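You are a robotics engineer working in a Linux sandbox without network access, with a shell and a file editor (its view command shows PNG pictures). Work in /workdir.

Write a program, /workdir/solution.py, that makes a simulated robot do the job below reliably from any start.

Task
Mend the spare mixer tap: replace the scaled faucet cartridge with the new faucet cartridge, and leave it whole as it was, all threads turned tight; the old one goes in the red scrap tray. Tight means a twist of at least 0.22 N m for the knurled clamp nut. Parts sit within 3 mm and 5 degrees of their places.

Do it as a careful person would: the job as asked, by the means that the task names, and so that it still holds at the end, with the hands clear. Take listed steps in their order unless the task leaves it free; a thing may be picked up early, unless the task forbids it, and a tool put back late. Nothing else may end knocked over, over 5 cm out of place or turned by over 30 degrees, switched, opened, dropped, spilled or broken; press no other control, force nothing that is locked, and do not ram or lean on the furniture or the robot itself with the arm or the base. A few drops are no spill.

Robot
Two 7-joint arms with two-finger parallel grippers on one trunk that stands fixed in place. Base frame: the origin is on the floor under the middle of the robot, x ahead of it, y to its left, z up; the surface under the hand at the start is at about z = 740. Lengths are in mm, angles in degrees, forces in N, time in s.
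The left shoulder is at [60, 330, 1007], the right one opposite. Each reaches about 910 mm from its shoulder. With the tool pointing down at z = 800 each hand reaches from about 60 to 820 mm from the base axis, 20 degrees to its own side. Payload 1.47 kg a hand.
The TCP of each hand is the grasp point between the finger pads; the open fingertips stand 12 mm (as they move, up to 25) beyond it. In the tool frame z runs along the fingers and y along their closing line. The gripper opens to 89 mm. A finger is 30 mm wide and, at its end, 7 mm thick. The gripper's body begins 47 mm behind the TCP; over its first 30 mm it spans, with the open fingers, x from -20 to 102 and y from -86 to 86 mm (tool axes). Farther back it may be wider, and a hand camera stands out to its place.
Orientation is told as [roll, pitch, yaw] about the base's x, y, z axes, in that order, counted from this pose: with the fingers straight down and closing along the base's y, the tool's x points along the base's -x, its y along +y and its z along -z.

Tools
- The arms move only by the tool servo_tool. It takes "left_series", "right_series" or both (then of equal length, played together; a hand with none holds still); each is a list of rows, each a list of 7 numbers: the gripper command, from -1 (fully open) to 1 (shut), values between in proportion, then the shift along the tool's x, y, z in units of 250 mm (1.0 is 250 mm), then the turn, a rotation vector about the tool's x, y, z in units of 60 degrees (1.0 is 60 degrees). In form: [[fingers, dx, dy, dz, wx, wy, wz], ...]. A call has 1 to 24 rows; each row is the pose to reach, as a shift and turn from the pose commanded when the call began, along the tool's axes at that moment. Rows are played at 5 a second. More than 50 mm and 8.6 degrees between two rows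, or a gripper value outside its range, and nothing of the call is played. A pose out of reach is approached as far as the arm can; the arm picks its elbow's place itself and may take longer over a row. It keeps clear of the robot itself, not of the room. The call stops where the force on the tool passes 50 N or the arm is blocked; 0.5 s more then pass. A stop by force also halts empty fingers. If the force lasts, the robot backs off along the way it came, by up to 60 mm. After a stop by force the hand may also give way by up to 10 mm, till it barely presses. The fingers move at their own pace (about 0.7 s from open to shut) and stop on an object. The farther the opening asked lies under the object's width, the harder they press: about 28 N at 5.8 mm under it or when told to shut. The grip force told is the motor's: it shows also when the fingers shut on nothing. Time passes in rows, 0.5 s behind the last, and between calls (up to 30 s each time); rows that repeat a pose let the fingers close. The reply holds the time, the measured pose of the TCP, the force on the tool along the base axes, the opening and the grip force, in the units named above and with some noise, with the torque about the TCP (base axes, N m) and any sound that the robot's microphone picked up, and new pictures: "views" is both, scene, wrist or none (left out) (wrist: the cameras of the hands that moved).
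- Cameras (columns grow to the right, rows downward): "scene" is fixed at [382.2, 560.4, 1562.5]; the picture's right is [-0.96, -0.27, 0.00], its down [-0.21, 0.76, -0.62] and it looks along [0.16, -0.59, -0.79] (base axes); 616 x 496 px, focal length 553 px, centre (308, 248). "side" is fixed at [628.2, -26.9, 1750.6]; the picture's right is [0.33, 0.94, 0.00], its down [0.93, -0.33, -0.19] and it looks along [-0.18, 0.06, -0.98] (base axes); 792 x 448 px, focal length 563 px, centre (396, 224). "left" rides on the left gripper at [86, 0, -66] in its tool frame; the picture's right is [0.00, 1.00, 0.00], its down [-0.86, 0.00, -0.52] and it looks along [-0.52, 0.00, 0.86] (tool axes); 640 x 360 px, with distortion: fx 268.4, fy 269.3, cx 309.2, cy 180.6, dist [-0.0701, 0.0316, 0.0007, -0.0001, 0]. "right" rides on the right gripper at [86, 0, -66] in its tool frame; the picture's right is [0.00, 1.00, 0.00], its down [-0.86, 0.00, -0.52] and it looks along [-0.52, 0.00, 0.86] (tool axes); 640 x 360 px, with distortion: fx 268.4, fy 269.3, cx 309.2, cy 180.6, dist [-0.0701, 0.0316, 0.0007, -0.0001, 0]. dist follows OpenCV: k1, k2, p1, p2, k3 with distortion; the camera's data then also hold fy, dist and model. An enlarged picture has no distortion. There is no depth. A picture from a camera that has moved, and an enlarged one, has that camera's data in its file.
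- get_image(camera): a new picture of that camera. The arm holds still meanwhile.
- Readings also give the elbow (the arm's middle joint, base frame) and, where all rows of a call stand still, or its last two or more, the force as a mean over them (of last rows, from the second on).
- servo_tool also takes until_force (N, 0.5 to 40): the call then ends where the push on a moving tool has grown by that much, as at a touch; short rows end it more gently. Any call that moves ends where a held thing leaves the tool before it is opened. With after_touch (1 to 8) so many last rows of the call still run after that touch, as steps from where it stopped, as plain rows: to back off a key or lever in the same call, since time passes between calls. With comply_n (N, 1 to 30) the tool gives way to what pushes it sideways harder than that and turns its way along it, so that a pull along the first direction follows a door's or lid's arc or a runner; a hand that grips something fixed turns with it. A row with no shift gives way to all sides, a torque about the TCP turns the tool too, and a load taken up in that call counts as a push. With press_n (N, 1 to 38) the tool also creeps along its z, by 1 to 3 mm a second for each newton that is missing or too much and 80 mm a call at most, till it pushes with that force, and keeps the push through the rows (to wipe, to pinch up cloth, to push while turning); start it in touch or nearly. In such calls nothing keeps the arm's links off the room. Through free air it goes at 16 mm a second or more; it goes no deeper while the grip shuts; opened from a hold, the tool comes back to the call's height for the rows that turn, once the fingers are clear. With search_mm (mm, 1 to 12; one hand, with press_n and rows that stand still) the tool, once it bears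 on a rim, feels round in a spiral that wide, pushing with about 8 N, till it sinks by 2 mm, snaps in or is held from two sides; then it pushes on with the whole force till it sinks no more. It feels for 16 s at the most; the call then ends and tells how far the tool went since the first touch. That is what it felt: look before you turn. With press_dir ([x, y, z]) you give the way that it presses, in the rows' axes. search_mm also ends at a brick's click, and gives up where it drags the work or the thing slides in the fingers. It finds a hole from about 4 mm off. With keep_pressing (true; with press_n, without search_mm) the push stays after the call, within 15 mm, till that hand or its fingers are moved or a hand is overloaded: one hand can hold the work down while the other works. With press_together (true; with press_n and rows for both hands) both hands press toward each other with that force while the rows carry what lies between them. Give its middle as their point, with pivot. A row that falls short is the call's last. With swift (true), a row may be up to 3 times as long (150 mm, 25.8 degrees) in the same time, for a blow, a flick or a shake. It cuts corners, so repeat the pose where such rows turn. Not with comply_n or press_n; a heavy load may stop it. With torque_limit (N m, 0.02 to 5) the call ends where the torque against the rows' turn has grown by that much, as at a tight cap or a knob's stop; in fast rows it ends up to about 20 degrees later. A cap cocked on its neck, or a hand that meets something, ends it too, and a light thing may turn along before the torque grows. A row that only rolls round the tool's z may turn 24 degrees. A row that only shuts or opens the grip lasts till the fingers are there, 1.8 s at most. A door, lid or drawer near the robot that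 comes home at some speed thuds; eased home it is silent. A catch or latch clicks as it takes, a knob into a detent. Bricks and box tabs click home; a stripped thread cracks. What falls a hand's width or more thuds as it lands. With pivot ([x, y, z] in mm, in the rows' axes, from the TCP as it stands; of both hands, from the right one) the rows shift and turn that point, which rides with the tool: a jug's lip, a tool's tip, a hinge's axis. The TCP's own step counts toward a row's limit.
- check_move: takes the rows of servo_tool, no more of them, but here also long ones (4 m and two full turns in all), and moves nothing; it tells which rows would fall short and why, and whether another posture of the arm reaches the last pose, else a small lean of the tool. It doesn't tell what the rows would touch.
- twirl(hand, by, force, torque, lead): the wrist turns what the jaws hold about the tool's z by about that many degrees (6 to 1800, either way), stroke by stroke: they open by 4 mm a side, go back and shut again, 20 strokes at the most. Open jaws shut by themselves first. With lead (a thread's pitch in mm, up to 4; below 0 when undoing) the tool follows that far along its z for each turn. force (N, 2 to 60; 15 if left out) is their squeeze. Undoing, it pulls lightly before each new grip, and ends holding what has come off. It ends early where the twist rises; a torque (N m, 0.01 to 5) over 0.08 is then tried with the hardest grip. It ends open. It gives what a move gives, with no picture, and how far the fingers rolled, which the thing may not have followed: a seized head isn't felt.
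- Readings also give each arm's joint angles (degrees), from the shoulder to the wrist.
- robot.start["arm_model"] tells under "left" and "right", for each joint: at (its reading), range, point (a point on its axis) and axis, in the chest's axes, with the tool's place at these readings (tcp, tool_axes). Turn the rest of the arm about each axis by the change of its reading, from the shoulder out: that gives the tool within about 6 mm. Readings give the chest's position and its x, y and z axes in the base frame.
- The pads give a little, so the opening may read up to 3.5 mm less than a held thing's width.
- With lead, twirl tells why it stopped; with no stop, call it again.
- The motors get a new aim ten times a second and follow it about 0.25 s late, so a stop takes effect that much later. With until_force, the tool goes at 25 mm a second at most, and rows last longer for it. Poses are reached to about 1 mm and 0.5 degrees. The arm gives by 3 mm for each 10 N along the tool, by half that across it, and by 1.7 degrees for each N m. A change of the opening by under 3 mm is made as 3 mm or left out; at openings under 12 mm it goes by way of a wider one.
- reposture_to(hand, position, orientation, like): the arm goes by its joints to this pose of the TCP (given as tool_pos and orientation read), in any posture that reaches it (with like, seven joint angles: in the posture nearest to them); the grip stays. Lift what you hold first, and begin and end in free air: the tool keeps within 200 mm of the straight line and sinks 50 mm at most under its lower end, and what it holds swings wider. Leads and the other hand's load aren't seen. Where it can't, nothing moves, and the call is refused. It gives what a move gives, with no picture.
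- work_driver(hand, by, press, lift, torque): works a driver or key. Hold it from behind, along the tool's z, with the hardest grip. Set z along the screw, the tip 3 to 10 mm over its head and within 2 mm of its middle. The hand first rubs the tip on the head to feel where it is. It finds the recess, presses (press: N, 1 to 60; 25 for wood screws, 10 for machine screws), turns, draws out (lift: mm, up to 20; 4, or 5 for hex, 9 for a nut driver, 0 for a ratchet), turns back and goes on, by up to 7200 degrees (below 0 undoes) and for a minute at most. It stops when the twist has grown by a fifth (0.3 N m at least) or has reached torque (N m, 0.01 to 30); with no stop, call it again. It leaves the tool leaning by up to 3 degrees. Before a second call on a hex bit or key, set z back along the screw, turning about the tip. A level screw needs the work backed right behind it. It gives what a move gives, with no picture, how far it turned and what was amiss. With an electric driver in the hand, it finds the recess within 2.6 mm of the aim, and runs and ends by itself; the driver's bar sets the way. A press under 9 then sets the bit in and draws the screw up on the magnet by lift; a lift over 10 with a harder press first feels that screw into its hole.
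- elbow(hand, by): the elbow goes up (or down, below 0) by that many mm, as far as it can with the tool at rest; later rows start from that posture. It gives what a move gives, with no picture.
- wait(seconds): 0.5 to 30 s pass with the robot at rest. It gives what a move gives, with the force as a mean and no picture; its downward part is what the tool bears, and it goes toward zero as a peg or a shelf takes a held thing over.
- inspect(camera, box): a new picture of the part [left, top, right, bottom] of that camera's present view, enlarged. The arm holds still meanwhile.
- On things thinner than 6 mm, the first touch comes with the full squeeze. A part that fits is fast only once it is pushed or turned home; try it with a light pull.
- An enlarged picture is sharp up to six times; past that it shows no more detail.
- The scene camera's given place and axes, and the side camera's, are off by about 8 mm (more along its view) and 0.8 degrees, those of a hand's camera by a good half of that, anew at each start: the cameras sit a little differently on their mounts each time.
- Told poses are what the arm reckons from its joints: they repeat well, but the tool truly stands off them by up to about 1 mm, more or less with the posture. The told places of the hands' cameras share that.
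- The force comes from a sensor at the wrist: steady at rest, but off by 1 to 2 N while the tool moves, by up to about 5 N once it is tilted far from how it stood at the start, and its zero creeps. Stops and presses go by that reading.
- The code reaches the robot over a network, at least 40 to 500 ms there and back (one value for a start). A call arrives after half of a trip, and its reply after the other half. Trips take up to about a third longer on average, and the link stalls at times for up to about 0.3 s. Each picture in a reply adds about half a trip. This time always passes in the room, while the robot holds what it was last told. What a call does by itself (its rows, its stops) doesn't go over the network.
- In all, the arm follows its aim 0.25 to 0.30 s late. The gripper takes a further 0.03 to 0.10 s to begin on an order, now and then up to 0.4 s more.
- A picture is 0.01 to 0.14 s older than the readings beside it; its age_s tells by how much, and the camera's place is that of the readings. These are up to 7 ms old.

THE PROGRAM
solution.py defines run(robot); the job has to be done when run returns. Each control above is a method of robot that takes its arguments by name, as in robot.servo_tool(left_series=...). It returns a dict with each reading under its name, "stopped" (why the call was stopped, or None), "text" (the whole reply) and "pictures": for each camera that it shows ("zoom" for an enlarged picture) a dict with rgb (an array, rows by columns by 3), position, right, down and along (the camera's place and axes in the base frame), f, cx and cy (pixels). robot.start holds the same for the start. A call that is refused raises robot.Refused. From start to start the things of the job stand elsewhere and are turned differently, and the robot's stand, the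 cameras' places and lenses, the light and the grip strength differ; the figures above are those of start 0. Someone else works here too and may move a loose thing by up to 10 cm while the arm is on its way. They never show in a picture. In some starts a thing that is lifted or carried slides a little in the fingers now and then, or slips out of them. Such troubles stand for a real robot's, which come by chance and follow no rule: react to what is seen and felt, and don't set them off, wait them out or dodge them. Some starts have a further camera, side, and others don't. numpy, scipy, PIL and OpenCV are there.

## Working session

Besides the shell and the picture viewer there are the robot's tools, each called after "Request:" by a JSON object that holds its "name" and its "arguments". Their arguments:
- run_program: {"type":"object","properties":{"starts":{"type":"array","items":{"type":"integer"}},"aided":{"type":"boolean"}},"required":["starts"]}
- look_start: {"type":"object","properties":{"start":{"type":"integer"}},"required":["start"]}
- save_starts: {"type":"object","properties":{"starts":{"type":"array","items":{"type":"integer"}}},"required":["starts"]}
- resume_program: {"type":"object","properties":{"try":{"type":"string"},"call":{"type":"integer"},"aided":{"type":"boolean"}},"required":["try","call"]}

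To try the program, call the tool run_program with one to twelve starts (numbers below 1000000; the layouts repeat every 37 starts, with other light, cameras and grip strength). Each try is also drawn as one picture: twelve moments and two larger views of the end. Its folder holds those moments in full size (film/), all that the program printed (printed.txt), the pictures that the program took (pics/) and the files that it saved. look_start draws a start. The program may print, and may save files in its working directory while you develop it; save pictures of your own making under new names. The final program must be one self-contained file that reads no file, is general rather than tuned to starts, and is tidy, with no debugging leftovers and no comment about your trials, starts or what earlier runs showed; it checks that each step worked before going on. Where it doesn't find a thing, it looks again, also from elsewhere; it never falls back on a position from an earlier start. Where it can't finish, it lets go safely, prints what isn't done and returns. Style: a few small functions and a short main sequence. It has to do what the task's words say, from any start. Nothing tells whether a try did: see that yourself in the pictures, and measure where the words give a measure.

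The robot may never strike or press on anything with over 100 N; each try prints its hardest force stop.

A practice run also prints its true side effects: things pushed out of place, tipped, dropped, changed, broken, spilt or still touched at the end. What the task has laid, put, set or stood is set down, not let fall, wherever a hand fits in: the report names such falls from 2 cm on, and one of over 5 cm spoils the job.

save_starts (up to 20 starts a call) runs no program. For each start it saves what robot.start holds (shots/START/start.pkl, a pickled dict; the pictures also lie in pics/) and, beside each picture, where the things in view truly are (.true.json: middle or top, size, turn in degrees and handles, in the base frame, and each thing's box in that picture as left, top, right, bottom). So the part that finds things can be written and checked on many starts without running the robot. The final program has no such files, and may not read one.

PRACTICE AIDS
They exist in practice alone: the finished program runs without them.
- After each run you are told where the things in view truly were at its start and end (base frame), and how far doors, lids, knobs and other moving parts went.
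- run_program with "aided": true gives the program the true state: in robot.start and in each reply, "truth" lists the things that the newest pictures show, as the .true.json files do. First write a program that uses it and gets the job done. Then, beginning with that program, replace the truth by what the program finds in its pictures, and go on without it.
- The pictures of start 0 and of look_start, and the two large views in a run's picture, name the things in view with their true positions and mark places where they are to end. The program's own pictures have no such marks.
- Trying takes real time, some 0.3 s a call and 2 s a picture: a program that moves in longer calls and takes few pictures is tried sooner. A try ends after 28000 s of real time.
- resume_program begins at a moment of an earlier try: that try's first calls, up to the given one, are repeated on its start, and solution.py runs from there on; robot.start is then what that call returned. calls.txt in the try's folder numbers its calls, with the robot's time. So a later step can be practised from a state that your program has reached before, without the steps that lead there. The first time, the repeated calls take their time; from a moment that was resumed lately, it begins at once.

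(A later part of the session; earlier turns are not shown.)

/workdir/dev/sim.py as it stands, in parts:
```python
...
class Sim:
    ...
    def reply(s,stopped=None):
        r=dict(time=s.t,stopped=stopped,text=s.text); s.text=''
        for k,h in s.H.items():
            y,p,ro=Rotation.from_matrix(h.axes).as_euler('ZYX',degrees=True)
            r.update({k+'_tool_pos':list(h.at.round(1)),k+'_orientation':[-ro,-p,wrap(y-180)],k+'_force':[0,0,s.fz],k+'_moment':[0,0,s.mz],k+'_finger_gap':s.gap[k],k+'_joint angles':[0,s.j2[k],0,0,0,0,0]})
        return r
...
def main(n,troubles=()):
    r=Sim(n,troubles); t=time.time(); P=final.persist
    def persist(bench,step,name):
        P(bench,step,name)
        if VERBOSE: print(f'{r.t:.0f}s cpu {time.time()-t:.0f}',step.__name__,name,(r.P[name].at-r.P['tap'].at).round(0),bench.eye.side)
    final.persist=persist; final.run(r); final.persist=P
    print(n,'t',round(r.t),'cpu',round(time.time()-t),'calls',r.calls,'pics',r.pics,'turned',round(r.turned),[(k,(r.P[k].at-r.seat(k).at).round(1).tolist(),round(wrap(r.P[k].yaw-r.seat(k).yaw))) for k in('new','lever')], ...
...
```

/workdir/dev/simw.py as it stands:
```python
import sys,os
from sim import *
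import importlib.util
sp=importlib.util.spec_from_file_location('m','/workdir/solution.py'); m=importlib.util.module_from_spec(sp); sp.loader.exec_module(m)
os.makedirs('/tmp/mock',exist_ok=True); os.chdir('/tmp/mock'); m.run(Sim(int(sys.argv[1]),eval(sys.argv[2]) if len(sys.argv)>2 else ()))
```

```bash
cd /workdir/dev && sed -i "s/k+'_finger_gap':s.gap\[k\],/k+'_finger_gap':s.gap[k],k+'_gripper_force':0,/" sim.py && python simw.py 1 "[('slip','nut',250,0),('move','dome',300,880,(-30,60,0)),('slip','lever',0,0),('move','new',100,830,(0,-50,0))]"; sed -n 5,50p /tmp/mock/trace.txt | cut -c1-170; cat > all.py <<'EOF'
import sim; sim.VERBOSE=False
for n in range(20): sim.main(n)
EOF
python all.py | grep -v mended
```

```text
SLIP ('slip', 'lever', 0, 0)
remove lever: the fingers are empty
remove lever: cannot see the lever
remove lever: it is not on the tap
remove lever: cannot see the lever
remove lever: it is not on the tap
remove lever: cannot see the lever
Stopped: six tries have failed. Not done: remove lever, remove dome, remove nut, scrap old, fit new, fit nut, fit dome, fit lever
time 160.69999999999965
[3.8] #1 look/travel/park/move l 15  P 300.0 420.0 1020.0 O -0.0 -0.0 45.0 F 0.0 0.0 0.0 M 0.00 0.00 0.00 gap 89.0 gf 0 J 0 -20 0 0 0 0 0 | 
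[6.8] #2 locate/look/travel/unfold r 0  P 593.2 -159.0 1050.0 O -0.0 -0.0 -12.2 F 0.0 0.0 0.0 M 0.00 0.00 0.00 gap 89 gf 0 J 0 20 0 0 0 0 0 | 
[8.4] #3 locate/look/travel/move r 4  P 558.9 -170.0 970.0 O -0.0 -0.0 -12.2 F 0.0 0.0 0.0 M 0.00 0.00 0.00 gap 89.0 gf 0 J 0 20 0 0 0 0 0 | 
[9.1] #4 choose_worker/locate/look/view r 0  P 558.9 -170.0 970.0 O -0.0 -0.0 -12.2 F 0.0 0.0 0.0 M 0.00 0.00 0.00 gap 89.0 gf 0 J 0 20 0 0 0 0 0 | 
[9.1]   > spot tap True p0 558.8 -170.1 748.0 yaw 180.0 up 0.00 0.00 1.00 s1.00
[9.8] #5 hover/locate/look/view r 0  P 558.9 -170.0 970.0 O -0.0 -0.0 -12.2 F 0.0 0.0 0.0 M 0.00 0.00 0.00 gap 89.0 gf 0 J 0 20 0 0 0 0 0 | 
[9.8]   > spot tap True p1 558.8 -170.1 748.0 yaw 180.0 up 0.00 0.00 1.00 s1.00
[10.8] #6 lay_aside/take_off/feel_top/jaws r 1  P 558.9 -170.0 970.0 O -0.0 -0.0 -12.2 F 0.0 0.0 0.0 M 0.00 0.00 0.00 gap 0.0 gf 0 J 0 20 0 0 0 0 0 | 
[12.4] #7 take_off/feel_top/travel/move r 4  P 558.7 -170.1 970.0 O -0.0 -0.0 0.0 F 0.0 0.0 0.0 M 0.00 0.00 0.00 gap 0.0 gf 0 J 0 20 0 0 0 0 0 | 
[14.8] #8 lay_aside/take_off/feel_top/feel r 9 until_force=4 P 558.7 -170.1 940.5 O -0.0 -0.0 0.0 F 0.0 0.0 0.0 M 0.00 0.00 0.00 gap 0.0 gf 0 J 0 20 0 0 0 0 0 | 
[14.8]   > feel_top lever 0.0 seated {} axis 558.8 -170.1 748.0 yaw 180.0 up 0.00 0.00 1.00
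[15.8] #9 remove/lay_aside/take_off r 1  P 558.7 -170.1 944.5 O -0.0 -0.0 0.0 F 0.0 0.0 0.0 M 0.00 0.00 0.00 gap 0.0 gf 0 J 0 20 0 0 0 0 0 | 
[16.8] #10 lay_aside/take_off/let_go/jaws r 1  P 558.7 -170.1 944.5 O -0.0 -0.0 0.0 F 0.0 0.0 0.0 M 0.00 0.00 0.00 gap 61.0 gf 0 J 0 20 0 0 0 0 0 | 
[19.2] #11 remove/lay_aside/take_off/feel r 8 until_force=5 P 558.8 -170.1 916.5 O -0.0 -0.0 0.0 F 0.0 0.0 0.0 M 0.00 0.00 0.00 gap 61.0 gf 0 J 0 20 0 0 0 0 0 | 
[20.2] #12 take_off/grip/shut/jaws r 1  P 558.8 -170.0 916.5 O -0.0 -0.0 0.0 F 0.0 0.0 0.0 M 0.00 0.00 0.00 gap 35 gf 0 J 0 20 0 0 0 0 0 | 
[23.0] #13 remove/lay_aside/take_off/feel r 10 until_force=25 P 558.8 -170.0 956.5 O -0.0 -0.0 0.0 F 0.0 0.0 0.0 M 0.00 0.00 0.00 gap 35 gf 0 J 0 20 0 0 0 0 0 | 
[24.2] #14 put_down/travel/rise/move r 2  P 558.8 -170.0 970.0 O -0.0 -0.0 0.0 F 0.0 0.0 0.0 M 0.00 0.00 0.00 gap 35 gf 0 J 0 20 0 0 0 0 0 | 
[25.4] #15 lay_aside/put_down/travel/move r 12  P 552.5 -197.9 970.0 O -0.0 -0.0 -4.3 F 0.0 0.0 0.0 M 0.00 0.00 0.00 gap 0 gf 0 J 0 20 0 0 0 0 0 | 
[25.4] PRINT remove lever: the fingers are empty
[26.8] #16 locate/look/travel/move r 3  P 552.5 -197.9 970.0 O -0.0 -0.0 -15.0 F 0.0 0.0 0.0 M 0.00 0.00 0.00 gap 0.0 gf 0 J 0 20 0 0 0 0 0 | 
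[27.5] #17 remove/locate/look/view r 0  P 552.5 -197.9 970.0 O -0.0 -0.0 -15.0 F 0.0 0.0 0.0 M 0.00 0.00 0.00 gap 0.0 gf 0 J 0 20 0 0 0 0 0 | 
[27.5]   > spot lever False p2 
[29.1] #18 locate/look/travel/move r 4  P 640.0 -200.0 970.0 O -0.0 -0.0 -17.4 F 0.0 0.0 0.0 M 0.00 0.00 0.00 gap 0.0 gf 0 J 0 20 0 0 0 0 0 | 
[29.8] #19 remove/locate/look/view r 0  P 640.0 -200.0 970.0 O -0.0 -0.0 -17.4 F 0.0 0.0 0.0 M 0.00 0.00 0.00 gap 0.0 gf 0 J 0 20 0 0 0 0 0 | 
[29.8]   > spot lever False p3 
[32.0] #20 locate/look/travel/move r 7  P 460.0 -200.0 970.0 O -0.0 -0.0 -12.0 F 0.0 0.0 0.0 M 0.00 0.00 0.00 gap 0.0 gf 0 J 0 20 0 0 0 0 0 | 
[32.7] #21 remove/locate/look/view r 0  P 460.0 -200.0 970.0 O -0.0 -0.0 -12.0 F 0.0 0.0 0.0 M 0.00 0.00 0.00 gap 0.0 gf 0 J 0 20 0 0 0 0 0 | 
[32.7]   > spot lever False p4 
[35.5] #22 locate/look/travel/move r 10  P 640.0 -0.0 970.0 O -0.0 -0.0 -0.4 F 0.0 0.0 0.0 M 0.00 0.00 0.00 gap 0.0 gf 0 J 0 20 0 0 0 0 0 | 
[36.2] #23 remove/locate/look/view r 0  P 640.0 -0.0 970.0 O -0.0 -0.0 -0.4 F 0.0 0.0 0.0 M 0.00 0.00 0.00 gap 0.0 gf 0 J 0 20 0 0 0 0 0 | 
[36.2]   > spot lever False p5 
[38.4] #24 locate/look/travel/move r 7  P 460.0 -0.0 970.0 O -0.0 -0.0 9.5 F 0.0 0.0 0.0 M 0.00 0.00 0.00 gap 0.0 gf 0 J 0 20 0 0 0 0 0 | 
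[39.1] #25 remove/locate/look/view r 0  P 460.0 -0.0 970.0 O -0.0 -0.0 9.5 F 0.0 0.0 0.0 M 0.00 0.00 0.00 gap 0.0 gf 0 J 0 20 0 0 0 0 0 | 
[39.1]   > spot lever False p6 
[42.9] #26 locate/look/travel/move r 15  P 640.0 -400.0 970.0 O -0.0 -0.0 -36.9 F 0.0 0.0 0.0 M 0.00 0.00 0.00 gap 0.0 gf 0 J 0 20 0 0 0 0 0 | 
[43.6] #27 remove/locate/look/view r 0  P 640.0 -400.0 970.0 O -0.0 -0.0 -36.9 F 0.0 0.0 0.0 M 0.00 0.00 0.00 gap 0.0 gf 0 J 0 20 0 0 0 0 0 | 
[43.6]   > spot lever False p7 
[45.8] #28 locate/look/travel/move r 7  P 460.0 -400.0 970.0 O -0.0 -0.0 -39.9 F 0.0 0.0 0.0 M 0.00 0.00 0.00 gap 0.0 gf 0 J 0 20 0 0 0 0 0 | 
[46.5] #29 remove/locate/look/view r 0  P 460.0 -400.0 970.0 O -0.0 -0.0 -39.9 F 0.0 0.0 0.0 M 0.00 0.00 0.00 gap 0.0 gf 0 J 0 20 0 0 0 0 0 | 
[46.5]   > spot lever False p8 
[48.7] #30 look/travel/park/move r 7  P 300.0 -420.0 1020.0 O -0.0 -0.0 -45.0 F 0.0 0.0 0.0 M 0.00 0.00 0.00 gap 0.0 gf 0 J 0 20 0 0 0 0 0 | 
[51.7] #31 locate/look/travel/unfold l 0  P 606.4 207.5 1050.0 O -0.0 -0.0 17.4 F 0.0 0.0 0.0 M 0.00 0.00 0.00 gap 89.0 gf 0 J 0 20 0 0 0 0 0 | 
[53.3] #32 locate/look/travel/move l 4  P 640.0 200.0 970.0 O -0.0 -0.0 17.4 F 0.0 0.0 0.0 M 0.00 0.00 0.00 gap 89.0 gf 0 J 0 20 0 0 0 0 0 | 
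[54.0] #33 remove/locate/look/view l 0  P 640.0 200.0 970.0 O -0.0 -0.0 17.4 F 0.0 0.0 0.0 M 0.00 0.00 0.00 gap 89.0 gf 0 J 0 20 0 0 0 0 0 | 
[54.0]   > spot lever False p9 
[56.2] #34 locate/look/travel/move l 7  P 460.0 200.0 970.0 O -0.0 -0.0 12.0 F 0.0 0.0 0.0 M 0.00 0.00 0.00 gap 89.0 gf 0 J 0 20 0 0 0 0 0 | 
0 t 464 cpu 10 calls 214 pics 42 turned 1095 [('new', [0.0, -0.0, 0.0], -2), ('lever', [-0.8, 0.0, 0.0], 0)] old [0. 0. 4.]
1 t 422 cpu 10 calls 197 pics 34 turned 1095 [('new', [0.0, -0.0, 0.0], -1), ('lever', [-0.7, 0.0, 0.0], 0)] old [1. 0. 4.]
2 t 462 cpu 11 calls 212 pics 41 turned 1095 [('new', [0.0, 0.0, 0.0], 1), ('lever', [-0.2, 0.0, 0.0], 0)] old [1. 0. 4.]
3 t 463 cpu 9 calls 210 pics 39 turned 1095 [('new', [-0.0, -0.0, 0.0], 0), ('lever', [0.0, -0.0, 0.0], 0)] old [0. 0. 4.]
4 t 461 cpu 10 calls 210 pics 39 turned 1095 [('new', [-0.0, 0.0, 0.0], 0), ('lever', [-0.1, 0.0, 0.0], 0)] old [-0. -0.  4.]
5 t 469 cpu 10 calls 217 pics 42 turned 1095 [('new', [-0.0, -0.0, 0.0], 0), ('lever', [-0.1, -0.0, 0.0], 0)] old [0. 0. 4.]
6 t 465 cpu 11 calls 214 pics 40 turned 1095 [('new', [0.0, -0.0, 0.0], 1), ('lever', [-0.2, -0.0, 0.0], 0)] old [-0. -0.  4.]
7 t 456 cpu 11 calls 210 pics 40 turned 1095 [('new', [0.0, 0.0, 0.0], 1), ('lever', [-0.0, 0.0, 0.0], 0)] old [1. 0. 4.]
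8 t 439 cpu 9 calls 197 pics 40 turned 1095 [('new', [-0.0, -0.0, 0.0], 0), ('lever', [-0.1, -0.0, 0.0], -1)] old [0. 0. 4.]
9 t 462 cpu 10 calls 211 pics 39 turned 1095 [('new', [-0.0, -0.0, 0.0], -1), ('lever', [-0.1, 0.0, 0.0], 0)] old [0. 0. 4.]
10 t 431 cpu 9 calls 202 pics 37 turned 1095 [('new', [0.0, 0.0, 0.0], -1), ('lever', [-0.2, 0.0, 0.0], 0)] old [0. 0. 4.]
11 t 464 cpu 11 calls 209 pics 39 turned 1095 [('new', [-0.0, -0.0, 0.0], 0), ('lever', [-0.1, 0.0, 0.0], 0)] old [0. 0. 4.]
12 t 422 cpu 10 calls 194 pics 34 turned 1095 [('new', [0.8, -0.0, 0.0], 0), ('lever', [-0.8, 0.0, 0.0], 0)] old [1. 0. 4.]
13 t 475 cpu 10 calls 219 pics 41 turned 1095 [('new', [-0.0, 0.0, 0.0], 1), ('lever', [-0.1, -0.0, 0.0], 0)] old [1. 0. 4.]
14 t 464 cpu 9 calls 213 pics 39 turned 1095 [('new', [-0.0, -0.0, 0.0], -1), ('lever', [-0.2, 0.0, 0.0], 0)] old [0. 0. 4.]
15 t 447 cpu 10 calls 206 pics 39 turned 1095 [('new', [-0.0, -0.0, 0.0], 1), ('lever', [-0.9, -0.0, 0.0], 0)] old [-0.  0.  4.]
16 t 461 cpu 10 calls 212 pics 39 turned 1095 [('new', [-0.0, 0.0, 0.0], 0), ('lever', [-0.1, -0.0, 0.0], 0)] old [1. 0. 4.]
17 t 456 cpu 10 calls 211 pics 39 turned 1095 [('new', [0.7, 0.0, 0.0], 0), ('lever', [-0.7, -0.0, 0.0], 0)] old [0. 0. 4.]
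18 t 476 cpu 11 calls 217 pics 41 turned 1095 [('new', [0.8, 0.0, 0.0], 1), ('lever', [-0.6, -0.0, 0.0], 0)] old [ 0. -0.  4.]
19 t 484 cpu 10 calls 225 pics 44 turned 1095 [('new', [0.0, 0.0, 0.0], -2), ('lever', [-0.1, -0.0, 0.0], 0)] old [0. 0. 4.]
```

```bash
cd /workdir
cat final.py dev/wrap.py > solution.py
```

```text
(no output)
```

Request:
{"name": "run_program", "arguments": {"starts": [0,1,6,7,13,18], "aided": true}}

```text
start 0: the program ran to its end; ended at 12 s after 4 calls; force stops 0; side effects: none; picture: runs/009_start0/film.png
truly, at the start (base frame, mm): new faucet cartridge middle [450.0, -236.0, 784.0], turned 171.0 degrees; faucet dome middle [558.0, -20.0, 869.0], turned -90.0 degrees; spare faucet lever middle [524.0, -20.0, 906.0], turned -90.0 degrees; scrap top [568.0, 270.0, 752.0], turned -90.0 degrees; spare mixer tap middle [523.0, -20.0, 807.0], turned -90.0 degrees; faucet board middle [498.0, -20.0, 744.0], turned -90.0 degrees
truly, at the end (base frame, mm): new faucet cartridge middle [450.0, -236.0, 784.0], turned 171.0 degrees; faucet dome middle [558.0, -20.0, 869.0], turned -90.0 degrees; spare faucet lever middle [524.0, -20.0, 906.0], turned -90.0 degrees; scrap top [568.0, 270.0, 752.0], turned -90.0 degrees; spare mixer tap middle [523.0, -20.0, 807.0], turned -90.0 degrees; faucet board middle [498.0, -20.0, 744.0], turned -90.0 degrees; faucet leaflet middle [830.0, -27.0, 873.0], turned -106.0 degrees; red scrap tray middle [568.0, 270.0, 760.0], turned -90.0 degrees
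.locate('tap')
    ~~~~~~~~~~~~^^^^^^^
  File "solution.py", line 519, in locate
    if self.look(name, at) and (apart(self.poses[name].at, at) < 30 or self.look(name, self.poses[name].at)):
       ~~~~~~~~~^^^^^^^^^^
  File "solution.py", line 512, in look
    return self.spot([hand.view()], name)
                      ~~~~~~~~~^^
  File "solution.py", line 331, in view
    self.read(reply)
    ~~~~~~~~~^^^^^^^
  File "solution.py", line 322, in read
    roll, pitch, yaw = reply[self.side + '_orientation']
                       ~~~~~^^^^^^^^^^^^^^^^^^^^^^^^^^^^
KeyError: 'right_orientation'

time 11.3

start 1: the program ran to its end; ended at 14 s after 4 calls; force stops 0; side effects: none; picture: runs/009_start1/film.png
truly, at the start (base frame, mm): new faucet cartridge middle [576.0, -382.0, 784.0], turned 80.0 degrees; faucet dome middle [558.0, -170.0, 869.0], turned -90.0 degrees; spare faucet lever middle [524.0, -170.0, 906.0], turned -90.0 degrees; scrap top [568.0, 120.0, 752.0], turned -90.0 degrees; spare mixer tap middle [523.0, -170.0, 807.0], turned -90.0 degrees; faucet board middle [498.0, -170.0, 744.0], turned -90.0 degrees; red scrap tray middle [568.0, 120.0, 760.0], turned -90.0 degrees
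truly, at the end (base frame, mm): new faucet cartridge middle [576.0, -382.0, 784.0], turned 80.0 degrees; faucet dome middle [558.0, -170.0, 869.0], turned -90.0 degrees; spare faucet lever middle [524.0, -170.0, 906.0], turned -90.0 degrees; scrap top [568.0, 120.0, 752.0], turned -90.0 degrees; spare mixer tap middle [523.0, -170.0, 807.0], turned -90.0 degrees; faucet board middle [498.0, -170.0, 744.0], turned -90.0 degrees; faucet leaflet middle [798.0, -128.0, 873.0], turned -88.0 degrees; red scrap tray middle [568.0, 120.0, 760.0], turned -90.0 degrees
.locate('tap')
    ~~~~~~~~~~~~^^^^^^^
  File "solution.py", line 519, in locate
    if self.look(name, at) and (apart(self.poses[name].at, at) < 30 or self.look(name, self.poses[name].at)):
       ~~~~~~~~~^^^^^^^^^^
  File "solution.py", line 512, in look
    return self.spot([hand.view()], name)
                      ~~~~~~~~~^^
  File "solution.py", line 331, in view
    self.read(reply)
    ~~~~~~~~~^^^^^^^
  File "solution.py", line 322, in read
    roll, pitch, yaw = reply[self.side + '_orientation']
                       ~~~~~^^^^^^^^^^^^^^^^^^^^^^^^^^^^
KeyError: 'right_orientation'

time 13.2

start 6: the program ran to its end; ended at 13 s after 3 calls; force stops 0; side effects: none; picture: runs/009_start6/film.png
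truly, at the start (base frame, mm): new faucet cartridge middle [714.0, -163.0, 784.0], turned 117.0 degrees; faucet dome middle [658.0, 30.0, 869.0], turned -90.0 degrees; spare faucet lever middle [624.0, 30.0, 906.0], turned -90.0 degrees; scrap top [668.0, 320.0, 752.0], turned -90.0 degrees; spare mixer tap middle [623.0, 30.0, 807.0], turned -90.0 degrees; faucet board middle [598.0, 30.0, 744.0], turned -90.0 degrees; red scrap tray middle [668.0, 320.0, 760.0], turned -90.0 degrees
truly, at the end (base frame, mm): new faucet cartridge middle [714.0, -163.0, 784.0], turned 117.0 degrees; faucet dome middle [658.0, 30.0, 869.0], turned -90.0 degrees; spare faucet lever middle [624.0, 30.0, 906.0], turned -90.0 degrees; scrap top [668.0, 320.0, 752.0], turned -90.0 degrees; faucet board middle [598.0, 30.0, 744.0], turned -90.0 degrees; spare mixer tap middle [623.0, 30.0, 807.0], turned -90.0 degrees
ch.locate(name)
    ~~~~~~~~~~~~^^^^^^
  File "solution.py", line 519, in locate
    if self.look(name, at) and (apart(self.poses[name].at, at) < 30 or self.look(name, self.poses[name].at)):
       ~~~~~~~~~^^^^^^^^^^
  File "solution.py", line 512, in look
    return self.spot([hand.view()], name)
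                      ~~~~~~~~~^^
  File "solution.py", line 331, in view
    self.read(reply)
    ~~~~~~~~~^^^^^^^
  File "solution.py", line 322, in read
    roll, pitch, yaw = reply[self.side + '_orientation']
                       ~~~~~^^^^^^^^^^^^^^^^^^^^^^^^^^^^
KeyError: 'right_orientation'

time 11.5

start 7: the program ran to its end; ended at 13 s after 4 calls; force stops 0; side effects: none; picture: runs/009_start7/film.png
truly, at the start (base frame, mm): new faucet cartridge middle [497.0, -329.0, 784.0], turned -36.0 degrees; faucet dome middle [608.0, -120.0, 869.0], turned -90.0 degrees; spare faucet lever middle [574.0, -120.0, 906.0], turned -90.0 degrees; scrap top [618.0, 170.0, 752.0], turned -90.0 degrees; spare mixer tap middle [573.0, -120.0, 807.0], turned -90.0 degrees; faucet board middle [548.0, -120.0, 744.0], turned -90.0 degrees
truly, at the end (base frame, mm): new faucet cartridge middle [497.0, -329.0, 784.0], turned -36.0 degrees; faucet dome middle [608.0, -120.0, 869.0], turned -90.0 degrees; spare faucet lever middle [574.0, -120.0, 906.0], turned -90.0 degrees; scrap top [618.0, 170.0, 752.0], turned -90.0 degrees; spare mixer tap middle [573.0, -120.0, 807.0], turned -90.0 degrees; faucet board middle [548.0, -120.0, 744.0], turned -90.0 degrees; faucet leaflet middle [847.0, -143.0, 873.0], turned -87.0 degrees; red scrap tray middle [618.0, 170.0, 760.0], turned -90.0 degrees
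.locate('tap')
    ~~~~~~~~~~~~^^^^^^^
  File "solution.py", line 519, in locate
    if self.look(name, at) and (apart(self.poses[name].at, at) < 30 or self.look(name, self.poses[name].at)):
       ~~~~~~~~~^^^^^^^^^^
  File "solution.py", line 512, in look
    return self.spot([hand.view()], name)
                      ~~~~~~~~~^^
  File "solution.py", line 331, in view
    self.read(reply)
    ~~~~~~~~~^^^^^^^
  File "solution.py", line 322, in read
    roll, pitch, yaw = reply[self.side + '_orientation']
                       ~~~~~^^^^^^^^^^^^^^^^^^^^^^^^^^^^
KeyError: 'right_orientation'

time 13.2

start 13: the program ran to its end; ended at 13 s after 4 calls; force stops 0; side effects: none; picture: runs/009_start13/film.png
truly, at the start (base frame, mm): new faucet cartridge middle [710.0, -271.0, 784.0], turned -151.0 degrees; faucet dome middle [708.0, -120.0, 869.0], turned -90.0 degrees; spare faucet lever middle [674.0, -120.0, 906.0], turned -90.0 degrees; scrap top [718.0, 170.0, 752.0], turned -90.0 degrees
truly, at the end (base frame, mm): new faucet cartridge middle [710.0, -271.0, 784.0], turned -151.0 degrees; faucet dome middle [708.0, -120.0, 869.0], turned -90.0 degrees; spare faucet lever middle [674.0, -120.0, 906.0], turned -90.0 degrees; scrap top [718.0, 170.0, 752.0], turned -90.0 degrees; spare mixer tap middle [673.0, -120.0, 807.0], turned -90.0 degrees; faucet board middle [648.0, -120.0, 744.0], turned -90.0 degrees; faucet leaflet middle [960.0, -119.0, 873.0], turned -94.0 degrees; red scrap tray middle [718.0, 170.0, 760.0], turned -90.0 degrees
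.locate('tap')
    ~~~~~~~~~~~~^^^^^^^
  File "solution.py", line 519, in locate
    if self.look(name, at) and (apart(self.poses[name].at, at) < 30 or self.look(name, self.poses[name].at)):
       ~~~~~~~~~^^^^^^^^^^
  File "solution.py", line 512, in look
    return self.spot([hand.view()], name)
                      ~~~~~~~~~^^
  File "solution.py", line 331, in view
    self.read(reply)
    ~~~~~~~~~^^^^^^^
  File "solution.py", line 322, in read
    roll, pitch, yaw = reply[self.side + '_orientation']
                       ~~~~~^^^^^^^^^^^^^^^^^^^^^^^^^^^^
KeyError: 'right_orientation'

time 13.1

start 18: the program ran to its end; ended at 12 s after 3 calls; force stops 0; side effects: none; picture: runs/009_start18/film.png
truly, at the start (base frame, mm): new faucet cartridge middle [728.0, -337.0, 784.0], turned -179.0 degrees; faucet dome middle [658.0, -170.0, 869.0], turned -90.0 degrees; spare faucet lever middle [624.0, -170.0, 906.0], turned -90.0 degrees; scrap top [668.0, 120.0, 752.0], turned -90.0 degrees
truly, at the end (base frame, mm): new faucet cartridge middle [728.0, -337.0, 784.0], turned -179.0 degrees; faucet dome middle [658.0, -170.0, 869.0], turned -90.0 degrees; spare faucet lever middle [624.0, -170.0, 906.0], turned -90.0 degrees; scrap top [668.0, 120.0, 752.0], turned -90.0 degrees; faucet board middle [598.0, -170.0, 744.0], turned -90.0 degrees; spare mixer tap middle [623.0, -170.0, 807.0], turned -90.0 degrees
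ch.locate(name)
    ~~~~~~~~~~~~^^^^^^
  File "solution.py", line 519, in locate
    if self.look(name, at) and (apart(self.poses[name].at, at) < 30 or self.look(name, self.poses[name].at)):
       ~~~~~~~~~^^^^^^^^^^
  File "solution.py", line 512, in look
    return self.spot([hand.view()], name)
                      ~~~~~~~~~^^
  File "solution.py", line 331, in view
    self.read(reply)
    ~~~~~~~~~^^^^^^^
  File "solution.py", line 322, in read
    roll, pitch, yaw = reply[self.side + '_orientation']
                       ~~~~~^^^^^^^^^^^^^^^^^^^^^^^^^^^^
KeyError: 'right_orientation'

time 11.7
```

```bash
cd /workdir && ls
```

```text
dev
exp.py
final.py
lib.py
mock.py
montage.py
pics
pl.py
runs
shots
solution.py
start0
tmp
v1.py
v2.py
viz.py
```

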